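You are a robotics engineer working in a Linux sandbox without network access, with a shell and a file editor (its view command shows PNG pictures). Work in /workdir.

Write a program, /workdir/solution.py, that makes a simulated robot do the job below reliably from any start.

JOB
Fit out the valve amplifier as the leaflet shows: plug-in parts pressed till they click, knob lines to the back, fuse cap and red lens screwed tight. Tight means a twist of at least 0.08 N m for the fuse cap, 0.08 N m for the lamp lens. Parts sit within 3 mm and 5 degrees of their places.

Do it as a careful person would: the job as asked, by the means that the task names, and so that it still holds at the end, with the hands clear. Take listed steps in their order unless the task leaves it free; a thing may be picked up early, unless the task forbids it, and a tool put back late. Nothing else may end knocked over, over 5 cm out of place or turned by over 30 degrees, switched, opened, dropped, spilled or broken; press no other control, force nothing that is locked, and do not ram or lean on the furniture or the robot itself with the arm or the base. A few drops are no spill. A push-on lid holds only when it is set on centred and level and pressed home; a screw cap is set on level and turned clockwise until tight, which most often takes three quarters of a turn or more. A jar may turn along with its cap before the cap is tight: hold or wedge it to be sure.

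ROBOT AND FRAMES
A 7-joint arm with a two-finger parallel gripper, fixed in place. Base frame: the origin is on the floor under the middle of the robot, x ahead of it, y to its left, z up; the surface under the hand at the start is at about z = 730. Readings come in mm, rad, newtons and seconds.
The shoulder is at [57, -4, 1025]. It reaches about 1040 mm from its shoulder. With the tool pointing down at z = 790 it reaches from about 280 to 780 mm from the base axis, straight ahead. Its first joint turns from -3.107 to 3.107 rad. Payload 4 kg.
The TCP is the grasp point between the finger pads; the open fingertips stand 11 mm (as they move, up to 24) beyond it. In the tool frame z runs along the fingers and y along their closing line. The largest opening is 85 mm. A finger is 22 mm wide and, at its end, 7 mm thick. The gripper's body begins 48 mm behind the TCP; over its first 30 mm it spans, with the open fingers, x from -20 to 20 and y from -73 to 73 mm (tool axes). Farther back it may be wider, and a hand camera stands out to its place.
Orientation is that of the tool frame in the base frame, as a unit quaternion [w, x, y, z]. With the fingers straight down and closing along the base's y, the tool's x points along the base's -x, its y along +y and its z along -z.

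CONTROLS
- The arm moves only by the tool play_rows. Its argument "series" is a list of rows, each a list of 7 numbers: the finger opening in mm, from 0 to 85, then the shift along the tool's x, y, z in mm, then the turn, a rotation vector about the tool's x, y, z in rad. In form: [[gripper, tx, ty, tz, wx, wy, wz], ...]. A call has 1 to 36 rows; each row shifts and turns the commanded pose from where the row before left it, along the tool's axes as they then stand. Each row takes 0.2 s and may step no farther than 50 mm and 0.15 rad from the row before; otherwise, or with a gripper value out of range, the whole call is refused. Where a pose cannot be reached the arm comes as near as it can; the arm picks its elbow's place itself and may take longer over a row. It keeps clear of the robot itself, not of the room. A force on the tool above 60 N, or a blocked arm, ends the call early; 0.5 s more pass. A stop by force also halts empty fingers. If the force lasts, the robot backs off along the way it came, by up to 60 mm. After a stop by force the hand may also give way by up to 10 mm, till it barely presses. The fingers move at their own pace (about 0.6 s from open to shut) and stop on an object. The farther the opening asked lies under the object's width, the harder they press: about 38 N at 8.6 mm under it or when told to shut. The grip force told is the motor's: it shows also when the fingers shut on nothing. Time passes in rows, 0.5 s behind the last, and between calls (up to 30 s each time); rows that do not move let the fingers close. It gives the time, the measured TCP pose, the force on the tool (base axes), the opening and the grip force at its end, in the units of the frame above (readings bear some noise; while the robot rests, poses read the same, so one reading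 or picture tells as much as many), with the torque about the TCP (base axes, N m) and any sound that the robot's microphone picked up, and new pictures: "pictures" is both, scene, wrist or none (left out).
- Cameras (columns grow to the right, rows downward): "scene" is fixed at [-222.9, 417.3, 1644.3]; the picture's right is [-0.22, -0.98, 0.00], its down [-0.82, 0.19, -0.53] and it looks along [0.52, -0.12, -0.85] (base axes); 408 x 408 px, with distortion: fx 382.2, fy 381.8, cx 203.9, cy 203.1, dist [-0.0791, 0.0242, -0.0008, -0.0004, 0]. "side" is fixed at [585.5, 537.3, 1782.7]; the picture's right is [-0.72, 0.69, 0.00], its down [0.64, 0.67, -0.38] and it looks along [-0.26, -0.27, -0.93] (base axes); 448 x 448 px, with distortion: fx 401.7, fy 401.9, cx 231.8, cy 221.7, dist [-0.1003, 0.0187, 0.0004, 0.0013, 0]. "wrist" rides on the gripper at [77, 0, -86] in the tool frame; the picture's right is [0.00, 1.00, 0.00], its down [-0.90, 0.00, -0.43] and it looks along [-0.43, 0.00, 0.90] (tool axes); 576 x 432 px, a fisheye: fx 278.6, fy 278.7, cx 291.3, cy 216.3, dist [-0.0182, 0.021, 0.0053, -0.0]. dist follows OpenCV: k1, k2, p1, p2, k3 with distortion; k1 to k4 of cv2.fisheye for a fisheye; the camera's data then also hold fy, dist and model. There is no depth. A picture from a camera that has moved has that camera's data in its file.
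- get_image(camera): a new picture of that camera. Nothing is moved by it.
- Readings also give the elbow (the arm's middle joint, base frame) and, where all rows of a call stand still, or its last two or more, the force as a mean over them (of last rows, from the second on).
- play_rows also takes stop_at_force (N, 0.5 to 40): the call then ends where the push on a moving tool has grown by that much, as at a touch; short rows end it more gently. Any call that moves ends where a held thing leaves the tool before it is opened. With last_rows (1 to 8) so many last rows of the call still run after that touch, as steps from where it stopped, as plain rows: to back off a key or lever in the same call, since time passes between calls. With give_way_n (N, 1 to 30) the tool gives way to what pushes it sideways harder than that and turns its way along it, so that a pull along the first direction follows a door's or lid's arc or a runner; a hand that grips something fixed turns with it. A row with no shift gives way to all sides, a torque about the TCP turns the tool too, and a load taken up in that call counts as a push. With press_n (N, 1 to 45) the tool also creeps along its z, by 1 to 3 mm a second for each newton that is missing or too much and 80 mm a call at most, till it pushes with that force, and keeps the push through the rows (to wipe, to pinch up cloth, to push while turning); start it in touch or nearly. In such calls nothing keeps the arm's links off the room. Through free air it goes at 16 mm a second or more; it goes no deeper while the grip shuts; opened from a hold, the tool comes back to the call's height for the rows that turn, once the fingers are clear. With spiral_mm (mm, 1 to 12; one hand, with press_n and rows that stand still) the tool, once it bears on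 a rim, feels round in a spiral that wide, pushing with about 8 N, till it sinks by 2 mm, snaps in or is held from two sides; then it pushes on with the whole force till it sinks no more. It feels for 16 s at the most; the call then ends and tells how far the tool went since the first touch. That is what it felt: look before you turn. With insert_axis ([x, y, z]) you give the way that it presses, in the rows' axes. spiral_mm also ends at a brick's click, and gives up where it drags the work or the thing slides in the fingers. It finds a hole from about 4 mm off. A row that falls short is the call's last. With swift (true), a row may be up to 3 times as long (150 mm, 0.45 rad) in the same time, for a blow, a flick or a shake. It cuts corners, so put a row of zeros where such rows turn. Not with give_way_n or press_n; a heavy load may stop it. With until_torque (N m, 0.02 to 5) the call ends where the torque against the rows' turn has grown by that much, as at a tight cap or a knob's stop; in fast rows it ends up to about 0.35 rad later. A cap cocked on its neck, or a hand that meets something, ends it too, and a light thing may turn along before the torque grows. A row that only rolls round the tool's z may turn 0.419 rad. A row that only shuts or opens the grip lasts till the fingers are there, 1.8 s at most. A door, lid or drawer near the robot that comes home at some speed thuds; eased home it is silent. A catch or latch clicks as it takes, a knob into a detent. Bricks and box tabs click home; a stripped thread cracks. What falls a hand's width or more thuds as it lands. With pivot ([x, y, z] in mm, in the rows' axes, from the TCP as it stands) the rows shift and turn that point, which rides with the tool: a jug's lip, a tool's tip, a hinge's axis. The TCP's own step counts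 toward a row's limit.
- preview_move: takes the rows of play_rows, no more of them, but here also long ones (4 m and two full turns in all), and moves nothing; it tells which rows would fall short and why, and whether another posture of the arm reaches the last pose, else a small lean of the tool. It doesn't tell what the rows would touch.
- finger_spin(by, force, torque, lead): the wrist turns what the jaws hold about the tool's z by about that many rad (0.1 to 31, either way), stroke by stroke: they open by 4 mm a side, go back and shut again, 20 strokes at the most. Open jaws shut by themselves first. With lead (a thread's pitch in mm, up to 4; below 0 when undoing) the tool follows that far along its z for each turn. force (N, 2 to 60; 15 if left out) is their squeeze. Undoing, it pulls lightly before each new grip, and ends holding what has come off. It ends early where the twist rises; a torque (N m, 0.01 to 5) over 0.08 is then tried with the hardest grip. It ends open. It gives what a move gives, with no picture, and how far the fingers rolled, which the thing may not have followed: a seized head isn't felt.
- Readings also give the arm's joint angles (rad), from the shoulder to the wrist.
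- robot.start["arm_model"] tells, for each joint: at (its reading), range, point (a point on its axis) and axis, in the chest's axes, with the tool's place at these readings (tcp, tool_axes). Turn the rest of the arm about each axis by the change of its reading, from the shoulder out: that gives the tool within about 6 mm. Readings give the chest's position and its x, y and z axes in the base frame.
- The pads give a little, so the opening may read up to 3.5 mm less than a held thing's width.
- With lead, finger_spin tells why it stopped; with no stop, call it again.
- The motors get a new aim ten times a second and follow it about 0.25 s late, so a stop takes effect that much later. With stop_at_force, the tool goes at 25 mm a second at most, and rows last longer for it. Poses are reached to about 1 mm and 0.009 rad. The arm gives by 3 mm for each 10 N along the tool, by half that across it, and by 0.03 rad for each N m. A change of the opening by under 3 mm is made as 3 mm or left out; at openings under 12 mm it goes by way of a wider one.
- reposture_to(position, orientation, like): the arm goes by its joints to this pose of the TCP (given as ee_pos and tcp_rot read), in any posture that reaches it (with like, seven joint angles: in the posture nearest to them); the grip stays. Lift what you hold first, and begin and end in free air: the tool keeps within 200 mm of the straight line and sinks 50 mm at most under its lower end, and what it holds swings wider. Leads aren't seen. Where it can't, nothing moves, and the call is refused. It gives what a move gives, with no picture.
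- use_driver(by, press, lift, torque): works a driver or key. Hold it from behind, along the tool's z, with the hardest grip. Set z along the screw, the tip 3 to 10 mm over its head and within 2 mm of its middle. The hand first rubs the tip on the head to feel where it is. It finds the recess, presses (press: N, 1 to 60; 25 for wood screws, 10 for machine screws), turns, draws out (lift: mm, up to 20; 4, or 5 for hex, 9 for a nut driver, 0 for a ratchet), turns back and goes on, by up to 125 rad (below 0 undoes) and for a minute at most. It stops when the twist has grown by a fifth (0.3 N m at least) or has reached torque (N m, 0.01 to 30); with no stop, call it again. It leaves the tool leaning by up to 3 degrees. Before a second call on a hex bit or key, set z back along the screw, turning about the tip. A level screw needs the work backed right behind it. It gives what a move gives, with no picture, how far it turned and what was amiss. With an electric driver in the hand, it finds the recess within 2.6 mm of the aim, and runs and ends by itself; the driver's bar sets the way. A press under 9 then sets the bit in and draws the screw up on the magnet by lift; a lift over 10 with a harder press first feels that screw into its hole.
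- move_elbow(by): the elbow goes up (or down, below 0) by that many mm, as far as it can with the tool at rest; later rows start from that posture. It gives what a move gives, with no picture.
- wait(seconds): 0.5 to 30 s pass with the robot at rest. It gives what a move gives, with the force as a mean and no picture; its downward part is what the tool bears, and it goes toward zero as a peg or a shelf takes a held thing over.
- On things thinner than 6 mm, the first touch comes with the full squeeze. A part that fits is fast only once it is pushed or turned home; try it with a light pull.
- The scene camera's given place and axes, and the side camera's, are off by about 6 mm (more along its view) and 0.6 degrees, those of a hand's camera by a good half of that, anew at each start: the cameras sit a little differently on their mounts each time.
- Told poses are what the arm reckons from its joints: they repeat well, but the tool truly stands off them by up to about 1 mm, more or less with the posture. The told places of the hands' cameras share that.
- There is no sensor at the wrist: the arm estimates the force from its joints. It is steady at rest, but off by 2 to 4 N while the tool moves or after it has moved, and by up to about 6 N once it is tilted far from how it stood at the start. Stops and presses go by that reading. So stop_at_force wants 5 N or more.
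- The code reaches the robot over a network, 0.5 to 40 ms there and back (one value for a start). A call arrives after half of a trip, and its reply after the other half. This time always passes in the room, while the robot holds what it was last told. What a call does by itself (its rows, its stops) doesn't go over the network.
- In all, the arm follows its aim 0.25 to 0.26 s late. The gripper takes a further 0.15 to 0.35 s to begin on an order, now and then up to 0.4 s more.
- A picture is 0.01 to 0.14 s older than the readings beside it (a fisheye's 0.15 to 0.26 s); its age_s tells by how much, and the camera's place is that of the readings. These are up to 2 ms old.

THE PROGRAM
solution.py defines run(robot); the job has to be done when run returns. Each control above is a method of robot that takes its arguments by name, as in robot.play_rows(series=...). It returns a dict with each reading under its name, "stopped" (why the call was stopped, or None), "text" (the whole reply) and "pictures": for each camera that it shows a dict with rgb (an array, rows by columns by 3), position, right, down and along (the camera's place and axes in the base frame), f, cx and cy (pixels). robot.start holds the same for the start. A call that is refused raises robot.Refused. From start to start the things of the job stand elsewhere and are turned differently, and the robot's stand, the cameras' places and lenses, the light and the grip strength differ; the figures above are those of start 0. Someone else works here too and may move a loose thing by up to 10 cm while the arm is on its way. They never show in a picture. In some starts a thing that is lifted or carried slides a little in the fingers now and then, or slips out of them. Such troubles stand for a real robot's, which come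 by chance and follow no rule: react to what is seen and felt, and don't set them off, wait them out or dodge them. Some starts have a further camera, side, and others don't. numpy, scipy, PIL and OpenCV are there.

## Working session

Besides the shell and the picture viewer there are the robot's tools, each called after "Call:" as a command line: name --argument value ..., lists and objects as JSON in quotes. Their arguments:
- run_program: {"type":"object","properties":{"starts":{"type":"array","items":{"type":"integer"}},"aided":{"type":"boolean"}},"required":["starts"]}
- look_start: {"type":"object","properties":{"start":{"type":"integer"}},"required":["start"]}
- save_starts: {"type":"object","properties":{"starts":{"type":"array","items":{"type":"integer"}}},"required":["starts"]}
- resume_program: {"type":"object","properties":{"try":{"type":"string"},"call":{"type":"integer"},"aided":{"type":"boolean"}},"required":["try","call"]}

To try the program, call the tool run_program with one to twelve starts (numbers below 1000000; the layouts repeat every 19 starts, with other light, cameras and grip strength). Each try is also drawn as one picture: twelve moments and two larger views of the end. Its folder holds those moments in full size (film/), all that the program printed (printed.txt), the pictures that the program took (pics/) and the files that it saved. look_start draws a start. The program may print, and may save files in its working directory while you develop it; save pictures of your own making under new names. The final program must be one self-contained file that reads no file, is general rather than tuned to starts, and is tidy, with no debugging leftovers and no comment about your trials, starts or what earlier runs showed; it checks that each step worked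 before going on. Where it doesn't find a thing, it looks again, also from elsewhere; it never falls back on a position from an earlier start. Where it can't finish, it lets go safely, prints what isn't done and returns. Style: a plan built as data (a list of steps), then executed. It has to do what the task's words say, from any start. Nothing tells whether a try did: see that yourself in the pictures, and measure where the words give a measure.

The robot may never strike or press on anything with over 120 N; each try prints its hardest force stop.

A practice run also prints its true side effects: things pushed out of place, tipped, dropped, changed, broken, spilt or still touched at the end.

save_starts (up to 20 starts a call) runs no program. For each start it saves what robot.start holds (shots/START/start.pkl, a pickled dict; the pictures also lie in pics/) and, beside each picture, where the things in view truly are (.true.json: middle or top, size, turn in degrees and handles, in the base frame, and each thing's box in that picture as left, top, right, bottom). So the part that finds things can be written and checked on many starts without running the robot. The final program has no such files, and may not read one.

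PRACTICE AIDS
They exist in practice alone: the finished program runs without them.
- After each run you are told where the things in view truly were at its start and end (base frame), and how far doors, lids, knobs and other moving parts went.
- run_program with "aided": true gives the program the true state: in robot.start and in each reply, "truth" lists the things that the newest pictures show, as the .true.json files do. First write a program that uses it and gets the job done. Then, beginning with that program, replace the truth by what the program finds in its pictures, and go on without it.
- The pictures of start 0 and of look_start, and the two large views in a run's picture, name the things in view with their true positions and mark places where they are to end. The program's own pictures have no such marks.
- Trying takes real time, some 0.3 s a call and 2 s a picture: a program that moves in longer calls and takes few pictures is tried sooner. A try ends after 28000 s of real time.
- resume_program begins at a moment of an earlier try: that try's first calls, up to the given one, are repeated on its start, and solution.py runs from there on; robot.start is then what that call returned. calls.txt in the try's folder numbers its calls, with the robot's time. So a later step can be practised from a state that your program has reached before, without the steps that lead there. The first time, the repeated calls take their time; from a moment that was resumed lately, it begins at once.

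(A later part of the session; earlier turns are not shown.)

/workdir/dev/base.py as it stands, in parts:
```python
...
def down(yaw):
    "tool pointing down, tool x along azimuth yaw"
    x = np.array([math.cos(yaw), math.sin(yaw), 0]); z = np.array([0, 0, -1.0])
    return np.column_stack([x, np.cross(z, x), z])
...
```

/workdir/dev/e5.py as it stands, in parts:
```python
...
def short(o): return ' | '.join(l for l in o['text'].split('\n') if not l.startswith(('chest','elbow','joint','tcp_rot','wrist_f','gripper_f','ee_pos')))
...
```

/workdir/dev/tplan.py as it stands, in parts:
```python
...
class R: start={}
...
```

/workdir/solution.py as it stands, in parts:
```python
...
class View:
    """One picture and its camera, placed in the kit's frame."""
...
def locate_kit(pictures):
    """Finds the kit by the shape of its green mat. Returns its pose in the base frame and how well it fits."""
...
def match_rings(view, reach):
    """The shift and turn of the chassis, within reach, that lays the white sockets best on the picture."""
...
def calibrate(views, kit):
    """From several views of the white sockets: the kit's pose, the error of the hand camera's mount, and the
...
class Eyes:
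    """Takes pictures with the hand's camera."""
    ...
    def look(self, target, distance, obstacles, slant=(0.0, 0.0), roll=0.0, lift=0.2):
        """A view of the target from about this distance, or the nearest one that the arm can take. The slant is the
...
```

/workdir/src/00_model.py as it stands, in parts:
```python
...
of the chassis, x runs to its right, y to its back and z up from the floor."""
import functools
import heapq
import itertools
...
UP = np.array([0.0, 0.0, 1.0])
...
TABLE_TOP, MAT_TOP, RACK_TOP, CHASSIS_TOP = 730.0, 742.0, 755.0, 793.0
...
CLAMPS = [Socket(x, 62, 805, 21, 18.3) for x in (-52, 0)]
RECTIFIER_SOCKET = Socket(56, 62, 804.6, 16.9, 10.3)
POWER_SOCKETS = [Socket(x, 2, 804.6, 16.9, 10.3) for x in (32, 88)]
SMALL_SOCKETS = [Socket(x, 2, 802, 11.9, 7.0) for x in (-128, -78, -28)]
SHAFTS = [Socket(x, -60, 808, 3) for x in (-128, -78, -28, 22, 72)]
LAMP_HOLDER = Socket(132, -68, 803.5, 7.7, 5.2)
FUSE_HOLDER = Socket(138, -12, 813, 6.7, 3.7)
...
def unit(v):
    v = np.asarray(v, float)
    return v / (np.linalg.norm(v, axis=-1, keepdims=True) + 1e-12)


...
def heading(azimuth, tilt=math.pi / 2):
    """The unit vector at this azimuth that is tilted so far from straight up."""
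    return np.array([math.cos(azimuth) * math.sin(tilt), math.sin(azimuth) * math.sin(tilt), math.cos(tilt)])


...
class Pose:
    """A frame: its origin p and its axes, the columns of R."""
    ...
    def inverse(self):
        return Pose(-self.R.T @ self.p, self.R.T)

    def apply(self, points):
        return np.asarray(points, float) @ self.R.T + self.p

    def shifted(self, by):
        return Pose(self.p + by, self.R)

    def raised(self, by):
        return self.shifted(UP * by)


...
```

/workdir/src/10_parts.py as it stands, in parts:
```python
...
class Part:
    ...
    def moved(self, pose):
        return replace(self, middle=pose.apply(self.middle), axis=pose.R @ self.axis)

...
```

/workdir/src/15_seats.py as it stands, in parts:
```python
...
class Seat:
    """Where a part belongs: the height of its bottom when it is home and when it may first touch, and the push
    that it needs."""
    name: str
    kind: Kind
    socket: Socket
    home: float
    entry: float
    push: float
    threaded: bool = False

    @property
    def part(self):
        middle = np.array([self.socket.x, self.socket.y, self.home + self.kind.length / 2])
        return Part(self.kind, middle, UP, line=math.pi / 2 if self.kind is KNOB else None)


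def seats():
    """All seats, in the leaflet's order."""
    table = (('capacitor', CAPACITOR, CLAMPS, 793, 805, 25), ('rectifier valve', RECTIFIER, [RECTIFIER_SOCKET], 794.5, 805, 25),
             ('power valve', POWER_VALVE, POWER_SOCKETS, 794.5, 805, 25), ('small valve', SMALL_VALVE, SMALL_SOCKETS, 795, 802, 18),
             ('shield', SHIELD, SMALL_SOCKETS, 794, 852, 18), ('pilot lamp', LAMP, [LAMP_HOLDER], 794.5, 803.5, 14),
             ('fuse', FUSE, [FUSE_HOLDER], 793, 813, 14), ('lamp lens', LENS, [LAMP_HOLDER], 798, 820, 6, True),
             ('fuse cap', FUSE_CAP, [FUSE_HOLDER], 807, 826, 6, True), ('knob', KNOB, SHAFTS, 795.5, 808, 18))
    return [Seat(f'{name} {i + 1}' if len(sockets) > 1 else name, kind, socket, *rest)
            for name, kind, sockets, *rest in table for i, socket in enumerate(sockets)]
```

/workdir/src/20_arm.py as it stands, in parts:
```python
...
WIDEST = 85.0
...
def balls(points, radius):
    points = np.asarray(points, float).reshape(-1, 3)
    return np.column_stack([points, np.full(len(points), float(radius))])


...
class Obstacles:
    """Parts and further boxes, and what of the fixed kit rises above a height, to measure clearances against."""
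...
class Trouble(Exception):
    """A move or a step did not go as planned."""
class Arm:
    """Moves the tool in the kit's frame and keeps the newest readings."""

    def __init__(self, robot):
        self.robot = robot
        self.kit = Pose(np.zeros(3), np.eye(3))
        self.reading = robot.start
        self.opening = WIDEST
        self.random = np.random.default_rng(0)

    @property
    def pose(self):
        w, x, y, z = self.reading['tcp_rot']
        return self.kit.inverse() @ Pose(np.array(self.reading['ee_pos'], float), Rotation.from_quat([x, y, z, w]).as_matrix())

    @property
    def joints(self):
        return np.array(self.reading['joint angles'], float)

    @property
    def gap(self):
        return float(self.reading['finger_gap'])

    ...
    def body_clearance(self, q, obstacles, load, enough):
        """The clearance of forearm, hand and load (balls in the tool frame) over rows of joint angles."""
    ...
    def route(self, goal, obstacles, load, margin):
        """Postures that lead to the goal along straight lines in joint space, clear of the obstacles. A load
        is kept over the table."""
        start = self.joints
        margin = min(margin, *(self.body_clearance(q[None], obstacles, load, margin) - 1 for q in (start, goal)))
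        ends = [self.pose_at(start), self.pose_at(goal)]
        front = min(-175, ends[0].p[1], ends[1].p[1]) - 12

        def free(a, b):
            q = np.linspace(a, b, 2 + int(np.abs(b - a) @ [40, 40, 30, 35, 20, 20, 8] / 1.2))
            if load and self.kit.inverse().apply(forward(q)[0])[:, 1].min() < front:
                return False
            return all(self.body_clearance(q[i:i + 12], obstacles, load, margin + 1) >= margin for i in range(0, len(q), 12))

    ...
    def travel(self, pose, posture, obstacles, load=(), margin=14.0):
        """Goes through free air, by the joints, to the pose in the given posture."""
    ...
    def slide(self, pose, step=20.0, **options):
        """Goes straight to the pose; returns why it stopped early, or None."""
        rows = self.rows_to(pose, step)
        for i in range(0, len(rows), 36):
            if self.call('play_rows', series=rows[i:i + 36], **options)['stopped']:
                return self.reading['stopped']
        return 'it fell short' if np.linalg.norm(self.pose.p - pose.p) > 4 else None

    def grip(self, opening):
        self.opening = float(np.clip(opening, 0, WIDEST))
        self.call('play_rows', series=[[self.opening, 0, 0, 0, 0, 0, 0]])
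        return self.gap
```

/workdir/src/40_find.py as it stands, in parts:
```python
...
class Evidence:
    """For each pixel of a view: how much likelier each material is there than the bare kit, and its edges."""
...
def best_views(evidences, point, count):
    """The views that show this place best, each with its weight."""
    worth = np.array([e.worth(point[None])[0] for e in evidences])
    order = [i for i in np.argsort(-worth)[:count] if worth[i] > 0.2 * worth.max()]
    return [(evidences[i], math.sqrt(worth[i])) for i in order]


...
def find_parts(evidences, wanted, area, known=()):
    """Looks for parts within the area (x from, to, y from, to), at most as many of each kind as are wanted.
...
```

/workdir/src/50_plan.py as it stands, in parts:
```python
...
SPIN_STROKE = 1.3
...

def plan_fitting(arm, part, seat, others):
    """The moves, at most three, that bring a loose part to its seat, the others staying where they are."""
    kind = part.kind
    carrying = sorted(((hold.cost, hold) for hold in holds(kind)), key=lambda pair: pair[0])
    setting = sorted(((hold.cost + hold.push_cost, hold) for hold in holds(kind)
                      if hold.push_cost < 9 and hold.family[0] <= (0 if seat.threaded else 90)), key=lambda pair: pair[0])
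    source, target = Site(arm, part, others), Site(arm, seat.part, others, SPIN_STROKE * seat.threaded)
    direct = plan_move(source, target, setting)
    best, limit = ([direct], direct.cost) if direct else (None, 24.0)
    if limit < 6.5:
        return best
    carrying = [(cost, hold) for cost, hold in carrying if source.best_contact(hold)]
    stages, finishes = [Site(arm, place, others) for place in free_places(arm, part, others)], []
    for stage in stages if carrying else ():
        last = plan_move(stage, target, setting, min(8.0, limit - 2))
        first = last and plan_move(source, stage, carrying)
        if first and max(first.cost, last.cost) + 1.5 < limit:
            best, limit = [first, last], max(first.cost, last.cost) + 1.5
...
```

```bash
cd /workdir && df -h . | tail -1 && du -sh runs && cat > src/60_bench.py <<'E'


# ---------------------------------------------------------------- keeping track of the parts

WORK_AREA = (-600, 580, -232, 300)
UNSEEN = ((-600, 580, -232, 300, 730, 815), (-360, -210, -30, 95, 730, 860))
SURVEY = ((90, -160), (270, -160), (450, -140), (450, 110), (270, 70), (-270, 90), (-450, 90), (-450, -140), (-270, -160), (-90, -160))


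class Bench:
    """Knows where the kit and its parts are, and looks again when asked."""

    def __init__(self, arm, eyes):
        self.arm, self.eyes = arm, eyes
        self.loose, self.seated = [], {}
        self.surveys = 0

    def parts(self, without=None):
        return [part for part in (*self.loose, *self.seated.values()) if part is not without]

    def wanted(self):
        return collections.Counter(seat.kind for seat in SEATS if seat not in self.seated)

    def find_kit(self):
        """Locates the kit roughly with a fixed camera, then exactly with the hand's, which is calibrated on it."""
        arm, eyes, unseen = self.arm, self.eyes, Obstacles(boxes=UNSEEN)
        arm.grip(WIDEST)
        arm.kit, _ = locate_kit([arm.robot.get_image(camera='scene')['pictures']['scene']])
        views = [eyes.look([0, 10, 803], 250, unseen)]
        shift, score = match_rings(views[0], 40)
        if score < 0.6:
            raise Trouble('the chassis is not where the mat suggests')
        arm.kit = arm.kit @ shift
        for x, slant, roll in ((60, (0, 0), 1.4), (-70, (-0.45, -0.2), 0.5), (-110, (0, -0.2), 0), (0, (0, -0.5), 0),
                               (100, (0, -0.2), 0), (50, (0.45, -0.2), -0.5), (-60, (0, 0), -1.4)):
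            views.append(eyes.look([x, 10, 803], 215, unseen, slant, roll))
        arm.kit, eyes.mount_error, agree = calibrate(views, arm.kit)
        if agree < 0.25:
            raise Trouble('the views of the chassis do not agree')

    def survey(self):
        """Looks over the whole work area, from other places each time, and lists the loose parts anew."""
        obstacles = Obstacles(self.parts(), UNSEEN)
        shift = heading(2.4 * self.surveys) * 55 * min(self.surveys, 1)
        self.surveys += 1
        self.arm.grip(WIDEST)
        evidences = []
        for x, y in SURVEY:
            with contextlib.suppress(Trouble):
                slant = (0, -0.2 if y < 0 else 0)
                evidences.append(Evidence(self.eyes.look(shift + [x, y, MAT_TOP], 250, obstacles, slant)))
        self.loose = find_parts(evidences, self.wanted(), WORK_AREA, list(self.seated.values()))

    def inspect(self, part, reach=65):
        """Looks closely at the part's place and renews what is known there. Returns the part as it is now, or None."""
        lying = abs(part.axis[2]) < 0.75
        along = unit(part.axis[:2]) if lying else unit(np.cross(part.middle - self.arm.shoulder, UP)[:2])
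        inward = unit((self.arm.shoulder - part.middle)[:2])
        self.arm.grip(WIDEST)
        obstacles, evidences = Obstacles(self.parts()), []
        for slant in (0.42 * along, -0.42 * along, *([] if lying else [0.3 * inward])):
            with contextlib.suppress(Trouble):
                evidences.append(Evidence(self.eyes.look(part.middle, 165 + 0.4 * part.kind.length, obstacles, slant)))
        if not evidences:
            raise Trouble(f'the {part.kind.name} cannot be looked at')
        x, y = part.middle[:2]

        def inside(other):
            return np.abs(other.middle[:2] - [x, y]).max() < reach and best_views(evidences, other.middle, 1)

        self.loose = [other for other in self.loose if not inside(other) and other is not part]
        self.loose += find_parts(evidences, self.wanted(), (x - reach, x + reach, y - reach, y + reach), self.parts())
        same = [other for other in self.loose if other.kind is part.kind and np.linalg.norm(other.middle - part.middle) < 30]
        return min(same, key=lambda other: np.linalg.norm(other.middle - part.middle), default=None)
E
cat > src/70_fit.py <<'E'


# ---------------------------------------------------------------- handling the parts

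class Fitter:
    """Takes parts, moves them and sets them in."""

    def __init__(self, robot):
        self.arm = Arm(robot)
        self.eyes = Eyes(self.arm)
        self.bench = Bench(self.arm, self.eyes)
        self.held = None

    def fit(self, seat):
        """Brings a part to its seat, by way of other places if it cannot be held well where it is."""
        part = None
        for attempt in range(12):
            try:
                moves = self.choose(seat, part)
                self.take(moves[0])
                if len(moves) == 1:
                    return self.set_in(moves[0], seat)
                part = self.set_down(moves[0])
            except Trouble as trouble:
                print(f'{seat.name}: {trouble}')
                part = None
                self.recover()
        raise Trouble('too many tries failed')

    def choose(self, seat, staged):
        bench = self.bench
        for part in [staged] if staged else sorted((p for p in bench.loose if p.kind is seat.kind), key=lambda p: -p.score):
            part = bench.inspect(part)
            moves = part and plan_fitting(self.arm, part, seat, bench.parts(without=part), staged is not None)
            if moves:
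                return moves
        bench.survey()
        raise Trouble('no such part could be taken')

    def go(self, poses, load=()):
        """Travels to the first pose, in a posture from which the others can be reached."""
        posture, _ = self.arm.posture(poses, self.arm.joints)
        if posture is None:
            raise Trouble('that place is out of reach')
        self.arm.travel(poses[0], posture, Obstacles(self.bench.parts()), load)

    def approach(self, pose, gently=14.0):
        """Goes straight to the pose, feeling its way over the last stretch. Returns how far it fell short."""
        arm = self.arm
        way = arm.pose.p - pose.p
        if np.linalg.norm(way) > gently + 6 and arm.slide(pose.shifted(unit(way) * gently), 12):
            raise Trouble(f'the hand was stopped: {arm.reading["stopped"]}')
        if not arm.slide(pose, 4, stop_at_force=10) and np.linalg.norm(arm.pose.p - pose.p) > 0.4:
            arm.slide(pose, stop_at_force=10)
        return np.linalg.norm(arm.pose.p - pose.p)

    def take(self, move):
        arm, take = self.arm, move.take
        self.go([take.empty, take.pose, take.laden])
        arm.grip(take.opening)
        if self.approach(take.pose) > 3:
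            raise Trouble('the fingers met something')
        arm.grip(0)
        if not -4.5 < arm.gap - move.hold.width < 2:
            raise Trouble(f'the fingers shut to {arm.gap:.0f} mm')
        self.bench.loose.remove(move.part)
        self.held = move.hold.part(move.part.kind)
        if arm.slide(take.laden, 10):
            raise Trouble(f'lifting failed: {arm.reading["stopped"]}')
        self.check_hold(move)

    def check_hold(self, move):
        if abs(self.arm.gap - move.hold.width) > 4.5:
            raise Trouble('the part has left the fingers')

    def carry(self, move):
        leave = move.leave
        self.go([leave.laden, leave.pose, leave.empty], [self.held.balls()])
        self.check_hold(move)

    def let_go(self, move):
        arm = self.arm
        arm.grip(move.leave.opening)
        self.held = None
        arm.slide(arm.pose.shifted(move.leave.empty.p - move.leave.pose.p), 10)

    def set_down(self, move):
        self.carry(move)
        self.approach(move.leave.pose.raised(0.3))
        part = self.held.moved(self.arm.pose)
        self.bench.loose.append(part)
        self.let_go(move)
        return part

    def set_in(self, move, seat):
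        self.carry(move)
        home = move.leave.pose
        if self.approach(home.raised(seat.entry - seat.home + 3), 6) > 3:
            raise Trouble('the part met something above its seat')
        if seat.threaded:
            self.screw(move, seat)
        else:
            self.press(home, seat)
        self.bench.seated[seat] = seat.part
        self.let_go(move)

    def press(self, home, seat):
        arm = self.arm
        for _ in range(3):
            reply = arm.call('play_rows', series=[[0.0] * 7] * 10, press_n=seat.push, spiral_mm=3, insert_axis=(-arm.pose.R[2]).tolist())
            if 'snap' in reply['text'] or arm.pose.p[2] < home.p[2] + 1:
                return arm.unload()
        raise Trouble('the part does not go in')

    def screw(self, move, seat):
        arm = self.arm
        arm.slide(move.leave.pose, 3, stop_at_force=6)
        if arm.pose.p[2] > move.leave.pose.p[2] + 5:
            raise Trouble('the cap does not go on')
        for _ in range(22):
            reply = arm.call('finger_spin', by=SPIN_STROKE, force=20, torque=0.15, lead=1)
            arm.opening = arm.gap
            if 'twist' in (reply['stopped'] or ''):
                return
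            arm.slide(Pose(arm.pose.p, move.leave.pose.R))
        raise Trouble('the cap does not get tight')

    def recover(self):
        arm = self.arm
        arm.grip(arm.gap + 8)
        self.held = None
        arm.slide(arm.pose.raised(60), 10)


def run(robot):
    fitter = Fitter(robot)
    plan = [('finding the kit', fitter.bench.find_kit), ('finding the parts', fitter.bench.survey)]
    plan += [(seat.name, functools.partial(fitter.fit, seat)) for seat in SEATS]
    for name, step in plan:
        try:
            step()
        except Trouble as trouble:
            print(f'Not done: {name} ({trouble})')
E
python - <<'E'
f='/workdir/src/15_seats.py'; s=open(f).read()
a=s.index('def seats():')
s=s[:a]+'''LEAFLET = (  # in its order: kind, sockets, home, entry, push
    (CAPACITOR, CLAMPS, 793, 805, 25), (RECTIFIER, [RECTIFIER_SOCKET], 794.5, 805, 25), (POWER_VALVE, POWER_SOCKETS, 794.5, 805, 25),
    (SMALL_VALVE, SMALL_SOCKETS, 795, 802, 18), (SHIELD, SMALL_SOCKETS, 794, 852, 18), (LAMP, [LAMP_HOLDER], 794.5, 803.5, 14),
    (FUSE, [FUSE_HOLDER], 793, 813, 14), (LENS, [LAMP_HOLDER], 798, 820, 6), (FUSE_CAP, [FUSE_HOLDER], 807, 826, 6),
    (KNOB, SHAFTS, 795.5, 808, 18))
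SEATS = [Seat(f'{kind.name} {i + 1}' if len(sockets) > 1 else kind.name, kind, socket, *rest)
         for kind, sockets, *rest in LEAFLET for i, socket in enumerate(sockets)]
'''
s=s.replace("    threaded: bool = False\n","\n    @property\n    def threaded(self):\n        return self.kind in (LENS, FUSE_CAP)\n")
open(f,'w').write(s)
f='/workdir/src/00_model.py'; s=open(f).read()
s=s.replace("import functools\n","import collections\nimport contextlib\nimport functools\n"); open(f,'w').write(s)
f='/workdir/src/50_plan.py'; s=open(f).read()
s=s.replace("def plan_fitting(arm, part, seat, others):","def plan_fitting(arm, part, seat, others, staged=False):").replace("if limit < 6.5:","if limit < 6.5 or (direct and staged):")
open(f,'w').write(s)
f='/workdir/src/20_arm.py'; s=open(f).read()
s=s.replace("""        margin = min(margin, *(self.body_clearance(q[None], obstacles, load, margin) - 1 for q in (start, goal)))
""","""        margins = [self.body_clearance(q[None], obstacles, load, margin) - 1 for q in (start, goal)]
        if margins[1] < 4:
            return None
        margin = min(margins)
""")
s=s.replace("""        self.opening = float(np.clip(opening, 0, WIDEST))
        self.call('play_rows', series=[[self.opening, 0, 0, 0, 0, 0, 0]])
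        return self.gap
""","""        opening = float(np.clip(opening, 0, WIDEST))
        if opening != self.opening:
            self.opening = opening
            self.call('play_rows', series=[[self.opening, 0, 0, 0, 0, 0, 0]])

    def unload(self):
        \"\"\"Backs off until the tool no longer pushes down.\"\"\"
        push = self.reading['wrist_force'][2]
        if push > 5:
            self.slide(self.pose.raised(0.2 * (push - 3)))
""")
s=s.replace("self.opening = WIDEST\n","self.opening = None\n")
open(f,'w').write(s)
E
sed -i 's/seats()/SEATS/' dev/tplan.py
cat > dev/logger.py <<'E'


# ---- development logging
import pickle, time
LOG = []; _f = open('log.txt', 'w'); _T0 = time.time(); CUR = {'seat': ''}
np.set_printoptions(precision=1, suppress=True, linewidth=200)
def say(*a): print(*a, file=_f, flush=True)
def truth_of(arm, reply, kind, near):
    T = [dict(t, k=arm.kit.inverse().apply(t['centre'])) for t in reply.get('truth') or [] if t['name'].endswith(kind.name)]
    return min(T, key=lambda t: np.linalg.norm(t['k'] - near), default=None)
_call = Arm.call
def call(self, name, **k):
    r = _call(self, name, **k); p = self.pose
    heard = r['text'][r['text'].find('heard'):].split('\n')[0] if 'heard' in r['text'] else ''
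    extra = ' '.join('%s=%s' % (a, b) for a, b in k.items() if a in ('press_n', 'stop_at_force', 'by'))
    say('    %.0f %s n%d %s' % (r['t'], name[:4], len(k.get('series', ())), extra), p.p, 'F', np.array(r['wrist_force']), 'gap %.1f' % self.gap, r['stopped'] or '', heard)
    if 'press_n' in k: say('      TEXT', r['text'][r['text'].find('chest axes'):].split('\n', 1)[-1].replace('\n', ' | ')[:400])
    return r
Arm.call = call
def snap(self):
    o = self.arm.robot.get_image(camera='wrist'); pic = o['pictures']['wrist']; CUR['reply'] = o
    d = dict(pic); d['rgb'] = cv2.imencode('.png', np.asarray(pic['rgb'], np.uint8))[1]
    m = self.mount_error
    rec = dict(tag=CUR.get('tag'), seat=CUR['seat'], pic=d, kit=(self.arm.kit.p, self.arm.kit.R), mount=m and (m.p, m.R), gap=self.arm.gap, pose=(self.arm.pose.p, self.arm.pose.R), truth=o.get('truth'), held=CUR.get('held'))
    with open('pics.pkl', 'ab') as f: pickle.dump(rec, f)
    return View(pic, self.arm.kit, self.mount_error, self.arm.gap)
Eyes.snap = snap
def traced(cls, name, before=None, after=None):
    old = getattr(cls, name)
    def new(self, *a, **k):
        t0 = time.process_time(); tag = CUR.get('tag'); CUR['tag'] = name
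        if before: before(self, *a)
        try: r = old(self, *a, **k)
        except Trouble as t:
            say('  TROUBLE in', name, t); raise
        finally: CUR['tag'] = tag
        if after: after(self, r, *a)
        return r
    setattr(cls, name, new)
def show(p): return '%s %s az %.0f tilt %.1f sc %.2f%s' % (p.kind.name, p.middle, math.degrees(math.atan2(p.axis[1], p.axis[0])), math.degrees(math.acos(np.clip(p.axis[2], -1, 1))), p.score, '' if p.line is None else ' line %.1f' % math.degrees(p.line))
def b_fit(self, seat): CUR['seat'] = seat.name; say('==', seat.name, 'real %.0f cpu %.0f' % (time.time() - _T0, time.process_time()))
traced(Fitter, 'fit', b_fit)
traced(Bench, 'find_kit', None, lambda self, r: say('KIT', self.arm.kit.p, '%.2f' % math.degrees(math.atan2(self.arm.kit.R[1, 0], self.arm.kit.R[0, 0]))))
traced(Bench, 'survey', None, lambda self, r: [say('  SURVEY', show(p)) for p in self.loose])
def a_inspect(self, r, part, *a):
    t = truth_of(self.arm, CUR['reply'], part.kind, (r or part).middle)
    say('  INSPECT', show(r) if r else 'NONE at %s' % part.middle, '| true', t and (t['k'] - (r or part).middle, t['tilt']))
traced(Bench, 'inspect', None, a_inspect)
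def b_take(self, m):
    say('  MOVE', m.hold.family, 'cost %.1f' % m.cost, 'open %.0f %.0f' % (m.take.opening, m.leave.opening), 'held at', m.hold.part(m.part.kind).middle, 'to', show(m.goal), 'hand az %.0f' % math.degrees(math.atan2(*-m.leave.pose.R[1::-1, 2])))
traced(Fitter, 'take', b_take)
def a_hold(self, r, m):
    h = self.held; CUR['held'] = (h.kind.name, h.middle, h.axis); CUR['tag'] = 'hold'
    if AIDED[0] and LOOK_HOLD: self.eyes.snap()
    CUR['held'] = None
    w = h.moved(self.arm.pose); t = truth_of(self.arm, CUR['reply'], h.kind, w.middle)
    if t: say('  HOLD true-believed (tool)', self.arm.pose.R.T @ (t['k'] - w.middle), 'tilt', t['tilt'], '/ %.1f' % math.degrees(math.acos(np.clip(w.axis[2], -1, 1))))
LOOK_HOLD = True
traced(Fitter, 'check_hold', None, a_hold)
def a_set(self, r, m, seat):
    if AIDED[0]:
        t = truth_of(self.arm, self.arm.robot.get_image(camera='scene'), seat.kind, seat.part.middle)
        say('  SEATED', seat.name, t and (t['k'] - seat.part.middle, t['tilt'], t['yaw']))
traced(Fitter, 'set_in', None, a_set)
AIDED = [False]; _run = run
def run(robot):
    AIDED[0] = 'truth' in robot.start
    _run(robot); say('END real %.0f cpu %.0f' % (time.time() - _T0, time.process_time()))
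E
cat > dev/build.sh <<'E'
#!/bin/bash
cd /workdir; cat src/*.py "$@" > solution.py; python -c "import ast;ast.parse(open('solution.py').read())"; python -m pyflakes solution.py 2>/dev/null | grep -v redefinition | head
E
chmod +x dev/build.sh; dev/build.sh dev/logger.py
```

```text
/dev/vda        252G  2.1G   80G   3% /
487M	runs
```

Call:
run_program --starts '[3,8]' --aided true

```text
start 3: the program ran to its end; ended at 2085 s after 1075 calls; force stops 0; side effects: none; picture: runs/016_start3/film.png
truly, at the start (base frame, mm): fuse middle [210.0, 486.0, 758.0], turned -45.0 degrees; small valve middle [136.0, 486.0, 752.0], turned 26.0 degrees; valve shield middle [726.0, 269.0, 756.0], turned -63.0 degrees; small valve middle [284.0, 359.0, 752.0], turned -70.0 degrees; valve shield middle [739.0, 152.0, 774.0], turned -45.0 degrees; small valve middle [417.0, 251.0, 752.0], turned -72.0 degrees; valve shield middle [759.0, -140.0, 744.0], turned -52.0 degrees; power valve middle [408.0, 683.0, 758.0], turned -88.0 degrees; power valve middle [455.0, 633.0, 758.0], turned -72.0 degrees; rectifier valve middle [382.0, 605.0, 799.0], turned -45.0 degrees; smoothing capacitor middle [763.0, 204.0, 760.0], turned -28.0 degrees; smoothing capacitor middle [880.0, 228.0, 760.0], turned -135.0 degrees; pilot lamp middle [324.0, 349.0, 748.0], turned -115.0 degrees; fuse cap middle [755.0, 65.0, 753.0], turned -66.0 degrees; lamp lens middle [684.0, 20.0, 757.0], turned -45.0 degrees; control knob middle [605.0, 99.0, 751.0], turned -20.0 degrees
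truly, at the end (base frame, mm): small valve middle [487.0, 414.0, 823.0], turned -90.0 degrees; valve shield middle [452.0, 449.0, 826.0], turned -173.0 degrees; small valve middle [523.0, 378.0, 823.0], turned -3.0 degrees; valve shield middle [523.0, 378.0, 826.0], turned -90.0 degrees; small valve middle [451.0, 449.0, 823.0], turned 134.0 degrees; valve shield middle [487.0, 414.0, 827.0], turned 84.0 degrees; power valve middle [604.0, 297.0, 841.0], turned -100.0 degrees; power valve middle [565.0, 336.0, 841.0], turned -119.0 degrees; rectifier valve middle [624.0, 361.0, 849.0], turned -59.0 degrees; smoothing capacitor middle [585.0, 401.0, 820.0], turned 44.0 degrees; smoothing capacitor middle [548.0, 438.0, 821.0], turned -98.0 degrees; fuse cap middle [630.0, 251.0, 818.0], turned -49.0 degrees; lamp lens middle [586.0, 216.0, 816.0], turned 10.0 degrees; control knob middle [408.0, 405.0, 805.0], turned -44.0 degrees; control knob middle [479.0, 335.0, 805.0], turned -46.0 degrees; control knob middle [549.0, 264.0, 805.0], turned -43.0 degrees
small valve 2: reposture_to was refused: it found no way there; nothing moved
small valve 3: no such part could be taken
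valve shield 2: reposture_to was refused: it found no way there; nothing moved
valve shield 2: no such part could be taken
pilot lamp: there is no free way
pilot lamp: there is no free way
pilot lamp: there is no free way
pilot lamp: there is no free way
pilot lamp: there is no free way
lamp lens: the cap does not go on
lamp lens: no such part could be taken
lamp lens: no such part could be taken
lamp lens: no such part could be taken
lamp lens: no such part could be taken
lamp lens: no such part could be taken
lamp lens: no such part could be taken
lamp lens: no such part could be taken
lamp lens: no such part could be taken
lamp lens: no such part could be taken
lamp lens: no such part could be taken
lamp lens: no such part could be taken
Not done: lamp lens (too many tries failed)

start 8: the program ran to its end; ended at 6386 s after 2696 calls; force stops 10, the hardest at 73 N; side effects: amp small0 broken; amp chassis was pushed out of place; picture: runs/016_start8/film.png
truly, at the start (base frame, mm): fuse middle [175.0, 380.0, 758.0], turned -45.0 degrees; small valve middle [280.0, 259.0, 752.0], turned -129.0 degrees; valve shield middle [762.0, 162.0, 756.0], turned 170.0 degrees; small valve middle [119.0, 373.0, 752.0], turned -143.0 degrees; valve shield middle [801.0, 119.0, 756.0], turned 160.0 degrees; small valve middle [216.0, 543.0, 740.0], turned 112.0 degrees; valve shield middle [521.0, -38.0, 756.0], turned -155.0 degrees; power valve middle [293.0, 714.0, 746.0], turned 103.0 degrees; power valve middle [403.0, 544.0, 758.0], turned -106.0 degrees; rectifier valve middle [346.0, 499.0, 799.0], turned -45.0 degrees; smoothing capacitor middle [729.0, 99.0, 760.0], turned -127.0 degrees; smoothing capacitor middle [818.0, 34.0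, 759.0], turned 165.0 degrees; pilot lamp middle [215.0, 261.0, 748.0], turned -124.0 degrees; fuse cap middle [697.0, -39.0, 753.0], turned -45.0 degrees; lamp lens middle [649.0, -86.0, 757.0], turned -45.0 degrees; control knob middle [570.0, -7.0, 751.0], turned -20.0 degrees
truly, at the end (base frame, mm): small valve middle [10683.0, 6284.0, -60012.0], turned -120.0 degrees; valve shield middle [350.0, 207.0, 807.0], turned -39.0 degrees; small valve middle [429.0, 260.0, 806.0], turned -102.0 degrees; valve shield middle [467.0, 118.0, 807.0], turned 42.0 degrees; small valve middle [425.0, 424.0, 752.0], turned -17.0 degrees; valve shield middle [433.0, 259.0, 808.0], turned -103.0 degrees; power valve middle [796.0, 76.0, 758.0], turned -28.0 degrees; power valve middle [674.0, 163.0, 758.0], turned 33.0 degrees; rectifier valve middle [687.0, 246.0, 762.0], turned 50.0 degrees; smoothing capacitor middle [468.0, 217.0, 813.0], turned -173.0 degrees; smoothing capacitor middle [443.0, 290.0, 821.0], turned -79.0 degrees; pilot lamp middle [215.0, 261.0, 748.0], turned -124.0 degrees; fuse cap middle [507.0, 93.0, 821.0], turned -74.0 degrees; lamp lens middle [458.0, 65.0, 813.0], turned -54.0 degrees; control knob middle [327.0, 348.0, 751.0], turned 145.0 degrees; control knob middle [345.0, 362.0, 751.0], turned -95.0 degrees
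 it found no way there; nothing moved
pilot lamp: reposture_to was refused: it found no way there; nothing moved
pilot lamp: reposture_to was refused: it found no way there; nothing moved
pilot lamp: reposture_to was refused: it found no way there; nothing moved
pilot lamp: reposture_to was refused: it found no way there; nothing moved
pilot lamp: reposture_to was refused: it found no way there; nothing moved
Not done: pilot lamp (too many tries failed)
fuse cap: the cap does not go on
fuse cap: no such part could be taken
fuse cap: no such part could be taken
fuse cap: the fuse cap cannot be looked at
fuse cap: no such part could be taken
fuse cap: the fingers shut to 32 mm
fuse cap: the fingers shut to 33 mm
fuse cap: the fingers shut to 33 mm
fuse cap: the fingers met something
fuse cap: the fingers shut to 34 mm
fuse cap: no such part could be taken
fuse cap: no such part could be taken
Not done: fuse cap (too many tries failed)
control knob 3: the part does not go in
control knob 3: the part met something above its seat
control knob 3: lifting failed: None
control knob 3: no such part could be taken
control knob 3: the fingers met something
control knob 3: the arm stopped on its way: None
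control knob 4: the part met something above its seat
control knob 4: no such part could be taken
control knob 4: no such part could be taken
control knob 4: no such part could be taken
control knob 4: the fingers shut to 29 mm
control knob 4: the fingers shut to 30 mm
control knob 4: no such part could be taken
control knob 4: the fingers shut to 32 mm
control knob 4: the fingers met something
control knob 4: the fingers shut to 29 mm
control knob 4: no such part could be taken
control knob 4: the fingers shut to 33 mm
Not done: control knob 4 (too many tries failed)
control knob 5: no such part could be taken
control knob 5: no such part could be taken
control knob 5: no such part could be taken
control knob 5: no such part could be taken
control knob 5: no such part could be taken
control knob 5: the fingers shut to 31 mm
control knob 5: no such part could be taken
control knob 5: the fingers shut to 30 mm
control knob 5: no such part could be taken
control knob 5: the hand was stopped: stopped in row 3: the force on the tool passed its limit at 69 N (the readings are from after the stop); the commanded pose is now the measured one
control knob 5: no such part could be taken
control knob 5: the fingers shut to 0 mm
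Not done: control knob 5 (too many tries failed)
```

```bash
cd /workdir; ls runs/016_start3 | head; grep -E "^==|^END|KIT|MOVE|HOLD|SEATED|TROUBLE|INSPECT" runs/016_start3/log.txt | cut -c1-170 | sed 's/array//g' | head -110
```

```text
calls.txt
film
film.png
log.txt
pics
pics.pkl
printed.txt
solution.py
KIT [540.3 358.2  -0.4] -45.04
== capacitor 1 real 60 cpu 29
  INSPECT capacitor [331.8 149.5 759.5] az -179 tilt 90.0 sc 1.30 | true (([ 0.3, -1. ,  0.9]), 90)
  MOVE (55, 1) cost 3.7 open 53 53 held at [-1.3  0.  19. ] to capacitor [-52.   62.  820.5] az 0 tilt 0.0 sc 0.00 hand az -45
  HOLD true-believed (tool) [ 0.4  0.5 -0.4] tilt 90 / 89.9
  HOLD true-believed (tool) [ 0.5 -0.  -0.8] tilt 0 / 0.2
  SEATED capacitor 1 (([ 1. , -0.1,  0.9]), 0, -98.0)
== capacitor 2 real 85 cpu 32
  INSPECT capacitor [266.7  50.  759.5] az 107 tilt 90.0 sc 1.35 | true (([-0.2, -1.3,  0.9]), 90)
  MOVE (72, -1) cost 2.9 open 47 53 held at [ 2.5  0.  19.7] to capacitor [-260.   -70.   782.5] az 0 tilt 0.0 sc 0.00 hand az -105
  HOLD true-believed (tool) [-1.5 -0.  -1. ] tilt 89 / 89.9
  HOLD true-believed (tool) [-0.9 -0.2  0. ] tilt 1 / 0.3
  INSPECT capacitor [-261.4  -70.7  782.5] az 0 tilt 0.0 sc 1.04 | true (([ 1.8,  0.2, -0.1]), 0)
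  MOVE (36, 1) cost 3.0 open 53 53 held at [ 1.3  0.  13. ] to capacitor [  0.   62.  820.5] az 0 tilt 0.0 sc 0.00 hand az -30
  HOLD true-believed (tool) [-1.6 -0.6  0.8] tilt 0 / 0.2
  HOLD true-believed (tool) [-1.3  0.2  1.3] tilt 0 / 0.1
  SEATED capacitor 2 (([ 1.3, -0.1, -0.1]), 0, 44.0)
== rectifier valve real 141 cpu 41
  INSPECT rectifier valve [-287.9   63.   799. ] az 0 tilt 0.0 sc 0.93 | true (([ 1.4, -0.5,  0.4]), 0)
  MOVE (63, -1) cost 4.4 open 51 41 held at [26.7  0.   5.3] to rectifier valve [ 56.   62.  849.5] az 0 tilt 0.0 sc 0.00 hand az -90
  HOLD true-believed (tool) [ 1.2  0.6 -0.8] tilt 0 / 0.3
  HOLD true-believed (tool) [ 0.8  0.8 -0.8] tilt 0 / 0.2
  SEATED rectifier valve (([ 0.4, -1.5, -0.1]), 1, -59.0)
== power valve 1 real 165 cpu 44
  INSPECT power valve [-256.9  134.2  760.6] az -47 tilt 90.4 sc 0.96 | true (([ 2.2, -0.4, -2.2]), 92)
  MOVE (55, 1) cost 3.8 open 51 51 held at [-16.    0.    5.3] to power valve [ 32.   2. 841.] az 0 tilt 0.0 sc 0.00 hand az -60
  HOLD true-believed (tool) [-2.7  0.3  1.1] tilt 91 / 90.6
  HOLD true-believed (tool) [-2.8 -0.   1.1] tilt 1 / 0.2
  SEATED power valve 1 (([ 0.4, -0.9,  0.4]), 1, -119.0)
== power valve 2 real 191 cpu 47
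  INSPECT power valve [-325.3  136.1  759.5] az -122 tilt 89.3 sc 1.08 | true (([ 2. , -0.2, -1.1]), 92)
  MOVE (42, 1) cost 3.5 open 51 51 held at [-14.1   0.   -0.9] to power valve [ 88.   2. 841.] az 0 tilt 0.0 sc 0.00 hand az -45
  HOLD true-believed (tool) [-0.9  1.3  1. ] tilt 92 / 89.4
  HOLD true-believed (tool) [-2.1  0.6  0.9] tilt 2 / 0.1
  SEATED power valve 2 (([ 0.3, -0.1,  0.4]), 1, -100.0)
== small valve 1 real 216 cpu 49
  INSPECT small valve [ -11.1 -162.8  752.6] az -117 tilt 90.0 sc 0.99 | true (([-0.2, -0.2, -0.2]), 90)
  MOVE (63, 1) cost 3.6 open 39 39 held at [-5.8  0.  16.8] to small valve [-128.     2.   822.5] az 0 tilt 0.0 sc 0.00 hand az -165
  HOLD true-believed (tool) [-1.1 -0.1 -0. ] tilt 90 / 90.0
  HOLD true-believed (tool) [-1.4  0.  -0.7] tilt 0 / 0.2
  SEATED small valve 1 (([ 0.6, -1. ,  0.9]), 2, 134.0)
== small valve 2 real 239 cpu 51
  INSPECT small valve [-181.4 -181.1  752.6] az -114 tilt 90.0 sc 0.96 | true (([-0.3,  0.4, -0.2]), 90)
  MOVE (55, 1) cost 3.7 open 33 39 held at [-5.4  0.  17.2] to small valve [-78.    2.  822.5] az 0 tilt 0.0 sc 0.00 hand az -60
  HOLD true-believed (tool) [ 0.7 -0.6 -0.3] tilt 89 / 89.8
  TROUBLE in set_in reposture_to was refused: it found no way there; nothing moved
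  INSPECT small valve [-377.2 -196.2  752.6] az -20 tilt 90.0 sc 0.77 | true (([ 1.1,  0.4, -0.2]), 90)
  MOVE (30, 1) cost 3.3 open 33 39 held at [-6.7  0.  13.7] to small valve [-78.    2.  822.5] az 0 tilt 0.0 sc 0.00 hand az -30
  HOLD true-believed (tool) [-0.   0.7 -0.3] tilt 90 / 90.2
  HOLD true-believed (tool) [ 1.7 -0.7 -1.4] tilt 1 / 0.2
  SEATED small valve 2 (([ 1.6, -0.9,  0.9]), 1, -90.0)
== small valve 3 real 279 cpu 55
  INSPECT small valve [-191.9 -162.3  752.6] az -92 tilt 90.0 sc 0.97 | true (([ 0.3, -0. ,  0.8]), 90)
  MOVE (72, 1) cost 4.7 open 39 39 held at [ 3.4  0.  25.3] to small valve [-28.    2.  822.5] az 0 tilt 0.0 sc 0.00 hand az -75
  HOLD true-believed (tool) [-0.2  0.  -0.1] tilt 89 / 90.0
  HOLD true-believed (tool) [-0.7 -0.1  0.4] tilt 2 / 0.2
  SEATED small valve 3 (([ 1.8, -0.2,  0.9]), 0, -3.0)
== valve shield 1 real 335 cpu 69
  INSPECT valve shield [192.8  69.  756. ] az 71 tilt 90.0 sc 1.47 | true (([ 1.5, -0.6,  0.4]), 90)
  MOVE (105, 1) cost 3.3 open 40 46 held at [ 3.7  0.  22.2] to valve shield [-260.  -70.  769.] az -3 tilt 90.0 sc 0.00 hand az 177
  HOLD true-believed (tool) [ 0.2 -0.5 -0.3] tilt 90 / 90.2
  HOLD true-believed (tool) [-0.7  0.  -0.5] tilt 90 / 89.8
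  INSPECT valve shield [-259.8  -68.3  769. ] az 178 tilt 90.0 sc 1.15 | true (([ 0.3, -0.8,  0.4]), 90)
  MOVE (36, 1) cost 3.2 open 46 46 held at [-9.2  0.   5.9] to valve shield [-128.    2.  826.] az 0 tilt 0.0 sc 0.00 hand az -150
  HOLD true-believed (tool) [0.4 0.1 0.2] tilt 89 / 89.8
  HOLD true-believed (tool) [-0.  -0.1  1. ] tilt 1 / 0.0
  SEATED valve shield 1 (([ 1.3, -0.3,  0.4]), 0, -173.0)
== valve shield 2 real 399 cpu 85
  INSPECT valve shield [ 506.2 -197.9  744. ] az 83 tilt 90.0 sc 1.05 | true (([0.9, 0.7, 0.4]), 90)
  MOVE (72, -1) cost 3.9 open 46 40 held at [10.6  0.  17.7] to valve shield [-78.   2. 826.] az 0 tilt 0.0 sc 0.00 hand az -75
  HOLD true-believed (tool) [-1.1  0.  -0.6] tilt 90 / 89.8
  TROUBLE in set_in reposture_to was refused: it found no way there; nothing moved
  INSPECT valve shield [ 501.4 -185.5  744. ] az -67 tilt 90.0 sc 1.03 | true (([-0. , -0.4,  0.4]), 90)
  MOVE (63, 1) cost 3.6 open 46 40 held at [-12.    0.   12.1] to valve shield [-78.   2. 826.] az 0 tilt 0.0 sc 0.00 hand az -75
  HOLD true-believed (tool) [-1.4 -0.1 -1.9] tilt 90 / 89.9
  HOLD true-believed (tool) [-1.5 -0.5 -1.8] tilt 0 / 0.1
  SEATED valve shield 2 (([ 0.8, -0.2,  1.4]), 0, 84.0)
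== valve shield 3 real 471 cpu 101
  INSPECT valve shield [286.3  -4.5 774. ] az 0 tilt 0.0 sc 1.03 | true (([-0. , -0.5,  0.4]), 0)
  MOVE (48, 1) cost 3.4 open 46 36 held at [-8.8  0.   9.7] to valve shield [-28.   2. 826.] az 0 tilt 0.0 sc 0.00 hand az -90
  HOLD true-believed (tool) [-0.1  0.3  0.7] tilt 0 / 0.0
  HOLD true-believed (tool) [-0.   0.4  0.8] tilt 0 / 0.1
  SEATED valve shield 3 (([ 1.8, -0.2,  0.4]), 0, -90.0)
== pilot lamp real 498 cpu 103
  INSPECT pilot lamp [-123.7 -167.7  748. ] az 6 tilt 95.0 sc 1.09 | true (([2.1, 0.4, 0.4]), 96)
  MOVE (42, 1) cost 4.6 open 29 29 held at [-2.8  0.  27.7] to pilot lamp [132. -68. 807.] az 0 tilt 0.0 sc 0.00 hand az -15
  TROUBLE in take there is no free way
  INSPECT pilot lamp [-123.9 -167.6  748. ] az 6 tilt 95.0 sc 1.14 | true (([2.3, 0.3, 0.4]), 96)
  MOVE (42, 1) cost 4.6 open 29 29 held at [-2.8  0.  27.7] to pilot lamp [132. -68. 807.] az 0 tilt 0.0 sc 0.00 hand az -15
  TROUBLE in take there is no free way
  INSPECT pilot lamp [-123.4 -167.9  748. ] az 6 tilt 95.0 sc 1.09 | true (([1.8, 0.6, 0.4]), 96)
  MOVE (42, 1) cost 4.6 open 29 29 held at [-2.8  0.  27.7] to pilot lamp [132. -68. 807.] az 0 tilt 0.0 sc 0.00 hand az -15
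  TROUBLE in take there is no free way
  INSPECT pilot lamp [-123.7 -168.   748. ] az 5 tilt 95.0 sc 1.11 | true (([2.1, 0.7, 0.4]), 96)
  MOVE (42, 1) cost 4.6 open 29 29 held at [-2.8  0.  27.7] to pilot lamp [132. -68. 807.] az 0 tilt 0.0 sc 0.00 hand az -15
  TROUBLE in take there is no free way
  INSPECT pilot lamp [-123.4 -167.6  748. ] az 5 tilt 95.0 sc 1.12 | true (([1.8, 0.3, 0.4]), 96)
  MOVE (42, 1) cost 4.6 open 29 29 held at [-2.8  0.  27.7] to pilot lamp [132. -68. 807.] az 0 tilt 0.0 sc 0.00 hand az -15
  TROUBLE in take there is no free way
  INSPECT pilot lamp [-123.2 -167.5  749.3] az 7 tilt 92.3 sc 1.06 | true (([ 1.6,  0.2, -0.9]), 96)
  MOVE (81, -1) cost 4.0 open 29 29 held at [-10.7   0.   23.9] to pilot lamp [132. -68. 807.] az 0 tilt 0.0 sc 0.00 hand az -135
  HOLD true-believed (tool) [ 1.1 -0.3  0.7] tilt 95 / 92.5
  HOLD true-believed (tool) [0.7 0.2 1.6] tilt 4 / 0.2
  SEATED pilot lamp (([ 2.3, -0.1,  2.4]), 0, -81.0)
== fuse real 550 cpu 114
  INSPECT fuse [-324.5 -143.7  758. ] az 0 tilt 0.0 sc 0.91 | true (([0.7, 0.3, 0.4]), 0)
  MOVE (0, 1) cost 3.2 open 24 24 held at [ 0.   0.  30.4] to fuse [138. -12. 809.] az 0 tilt 0.0 sc 0.00 hand az -180
  HOLD true-believed (tool) [ 0.9  0.1 -1. ] tilt 1 / 0.3
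  HOLD true-believed (tool) [ 1.  -0.5 -0.5] tilt 1 / 0.1
  SEATED fuse (([1.9, 0.5, 0.4]), 0, -43.0)
```

```bash
cd /workdir && grep -vE "SURVEY" runs/016_start8/log.txt | cut -c1-200 | sed 's/array//g' | sed -n '21,75p'
```

```text
    92 repo n0  [-143.1 -201.3  884.6] F [ 1.   1.4 -2.1] gap 85.2  
== capacitor 1 real 61 cpu 28
    118 repo n0  [   2.6 -137.9  889.3] F [ 0.   0.6 -1.4] gap 85.2  
    124 repo n0  [255.9  -2.1 844.9] F [ 1.1  0.1 -0.9] gap 85.2  
    128 repo n0  [274.2  10.4 851.8] F [-1.4  1.3 -1. ] gap 85.2  
  INSPECT capacitor [266.2  49.7 759.5] az -172 tilt 90.0 sc 1.29 | true (([-0.5,  0.4,  0.7]), 90)
  MOVE (55, 1) cost 3.6 open 47 53 held at [ 2.   0.  21.3] to capacitor [-52.   62.  820.5] az 0 tilt 0.0 sc 0.00 hand az -45
    134 repo n0  [275.5   9.5 883.1] F [ 0.   1.2 -2.1] gap 85.2  
    137 repo n0  [265.3   9.7 864.7] F [ 1.4  0.9 -0.9] gap 85.2  
    141 repo n0  [254.9  38.5 846.9] F [ 2.5  2.  -1.6] gap 85.2  
    144 repo n0  [252.3  44.4 811.3] F [ 3.   1.3 -2. ] gap 85.2  
    145 play n1  [252.4  44.5 811.3] F [ 3.1  1.6 -2.3] gap 47.2  
    146 play n2  [253.3  44.7 789.6] F [ 2.2  1.  -1.2] gap 47.2  
    148 play n4 stop_at_force=10 [252.8  43.9 775.3] F [ 1.8  1.7 -1.2] gap 47.2  
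    148 play n1 stop_at_force=10 [253.2  44.8 775.5] F [ 1.2  1.5 -1.6] gap 47.2  
    150 play n1  [253.4  44.8 775.7] F [ 1.3  1.  -1.5] gap 34.4  
    151 play n3  [252.5  44.  805.6] F [ 2.3  0.9 -2.7] gap 34.4  
  HOLD true-believed (tool) [-0.2 -1.6 -0.4] tilt 90 / 89.9
    153 repo n0  [240.1  39.8 897.6] F [ 1.7 -0.4 -2.2] gap 34.4  
  TROUBLE in set_in reposture_to was refused: it found no way there; nothing moved
    154 play n1  [240.   40.  897.8] F [ 1.7 -0.3 -1.7] gap 42.4  heard: thud
    156 play n6  [239.   39.8 958.6] F [ 1.9  0.  -2.5] gap 42.4  
    157 play n1  [239.2  39.8 958.5] F [ 1.6  0.1 -2.6] gap 85.2  
    160 repo n0  [367.4 124.7 975. ] F [ 2.2  0.6 -1.9] gap 85.2  
    163 repo n0  [350.5  -2.7 829.3] F [ 2.3  1.3 -1.3] gap 85.2  
    167 repo n0  [320.3  62.2 844.5] F [-0.3 -0.5 -1.3] gap 85.2  
  INSPECT capacitor [374.5  66.4 759.5] az -64 tilt 90.0 sc 1.25 | true (([ 0.2,  0.4, -0.3]), 91)
  MOVE (36, 1) cost 3.1 open 53 53 held at [-0.7  0.  14.5] to capacitor [-52.   62.  820.5] az 0 tilt 0.0 sc 0.00 hand az 15
    170 repo n0  [320.9  60.3 842.7] F [-0.7 -0.4 -0.8] gap 85.2  
    173 repo n0  [319.3  36.3 809.7] F [-0.6 -0.1 -0.1] gap 85.2  
    176 repo n0  [373.9  35.1 888.6] F [ 0.8  1.2 -1.4] gap 85.2  
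    178 repo n0  [380.   56.7 799.2] F [ 0.5  0.4 -1.6] gap 85.2  
    179 play n1  [379.2  56.2 798.8] F [ 0.8  1.  -1.7] gap 53.2  
    180 play n2  [379.5  56.5 782.7] F [1.2 1.4 0.4] gap 53.2  
    181 play n4 stop_at_force=10 [379.6  55.3 767.8] F [ 1.8  1.9 -0.3] gap 53.2  
    182 play n1 stop_at_force=10 [379.4  56.8 769.1] F [ 1.6  2.3 -1.9] gap 53.2  
    184 play n1  [379.8  56.8 769.2] F [ 1.9  2.5 -2.2] gap 34.4  
    185 play n3  [378.8  56.1 792.6] F [ 1.5  1.6 -2.4] gap 34.4  
  HOLD true-believed (tool) [-0.6 -0.1  1.4] tilt 90 / 90.0
    186 repo n0  [359.5  59.6 880.5] F [ 1.   0.8 -1.9] gap 34.4  
    190 repo n0  [169.1  56.4 912. ] F [-1.6  0.7 -1.5] gap 34.4  
    195 repo n0  [-21.   68.1 943.7] F [-1.3  1.3  0. ] gap 34.4  
    196 repo n0  [-43.4  64.7 862. ] F [-1.1  0.7 -1.1] gap 34.4  
  HOLD true-believed (tool) [-2.2 -0.  -0.2] tilt 1 / 0.1
    197 play n1  [-43.   64.5 853. ] F [-1.9  0.1 -0.9] gap 34.4  
    198 play n2 stop_at_force=10 [-43.4  64.2 846.8] F [-1.6  0.5 -1.2] gap 34.4  
    201 play n10 press_n=25 [-40.9  65.1 830.7] F [-2.4  0.3  0.6] gap 34.4 stopped in row 10: it sank and bears again, or is held from two sides; the commanded pose is now the measured one heard: sna
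      TEXT heard: snap | stopped in row 10: it sank and bears again, or is held from two sides; the commanded pose is now the measured one
    202 play n1  [-40.9  65.1 830.6] F [-2.2  0.7 -0.6] gap 53.2  
    204 play n6  [-40.7  65.2 884.8] F [-0.4 -0.6 -0.3] gap 53.2  
  SEATED capacitor 1 (([0.3, 0.6, 0.7]), 0, -19.0)
== capacitor 2 real 105 cpu 36
    205 play n1  [-40.8  65.2 884.6] F [-0.5 -0.4 -0.3] gap 85.2  
    207 repo n0  [-29.5   3.8 887.7] F [-0.6 -0.2 -0.5] gap 85.2  
    211 repo n0  [   1.5 -178.1  882.7] F [ 1.4  0.2 -1.1] gap 85.2  
```

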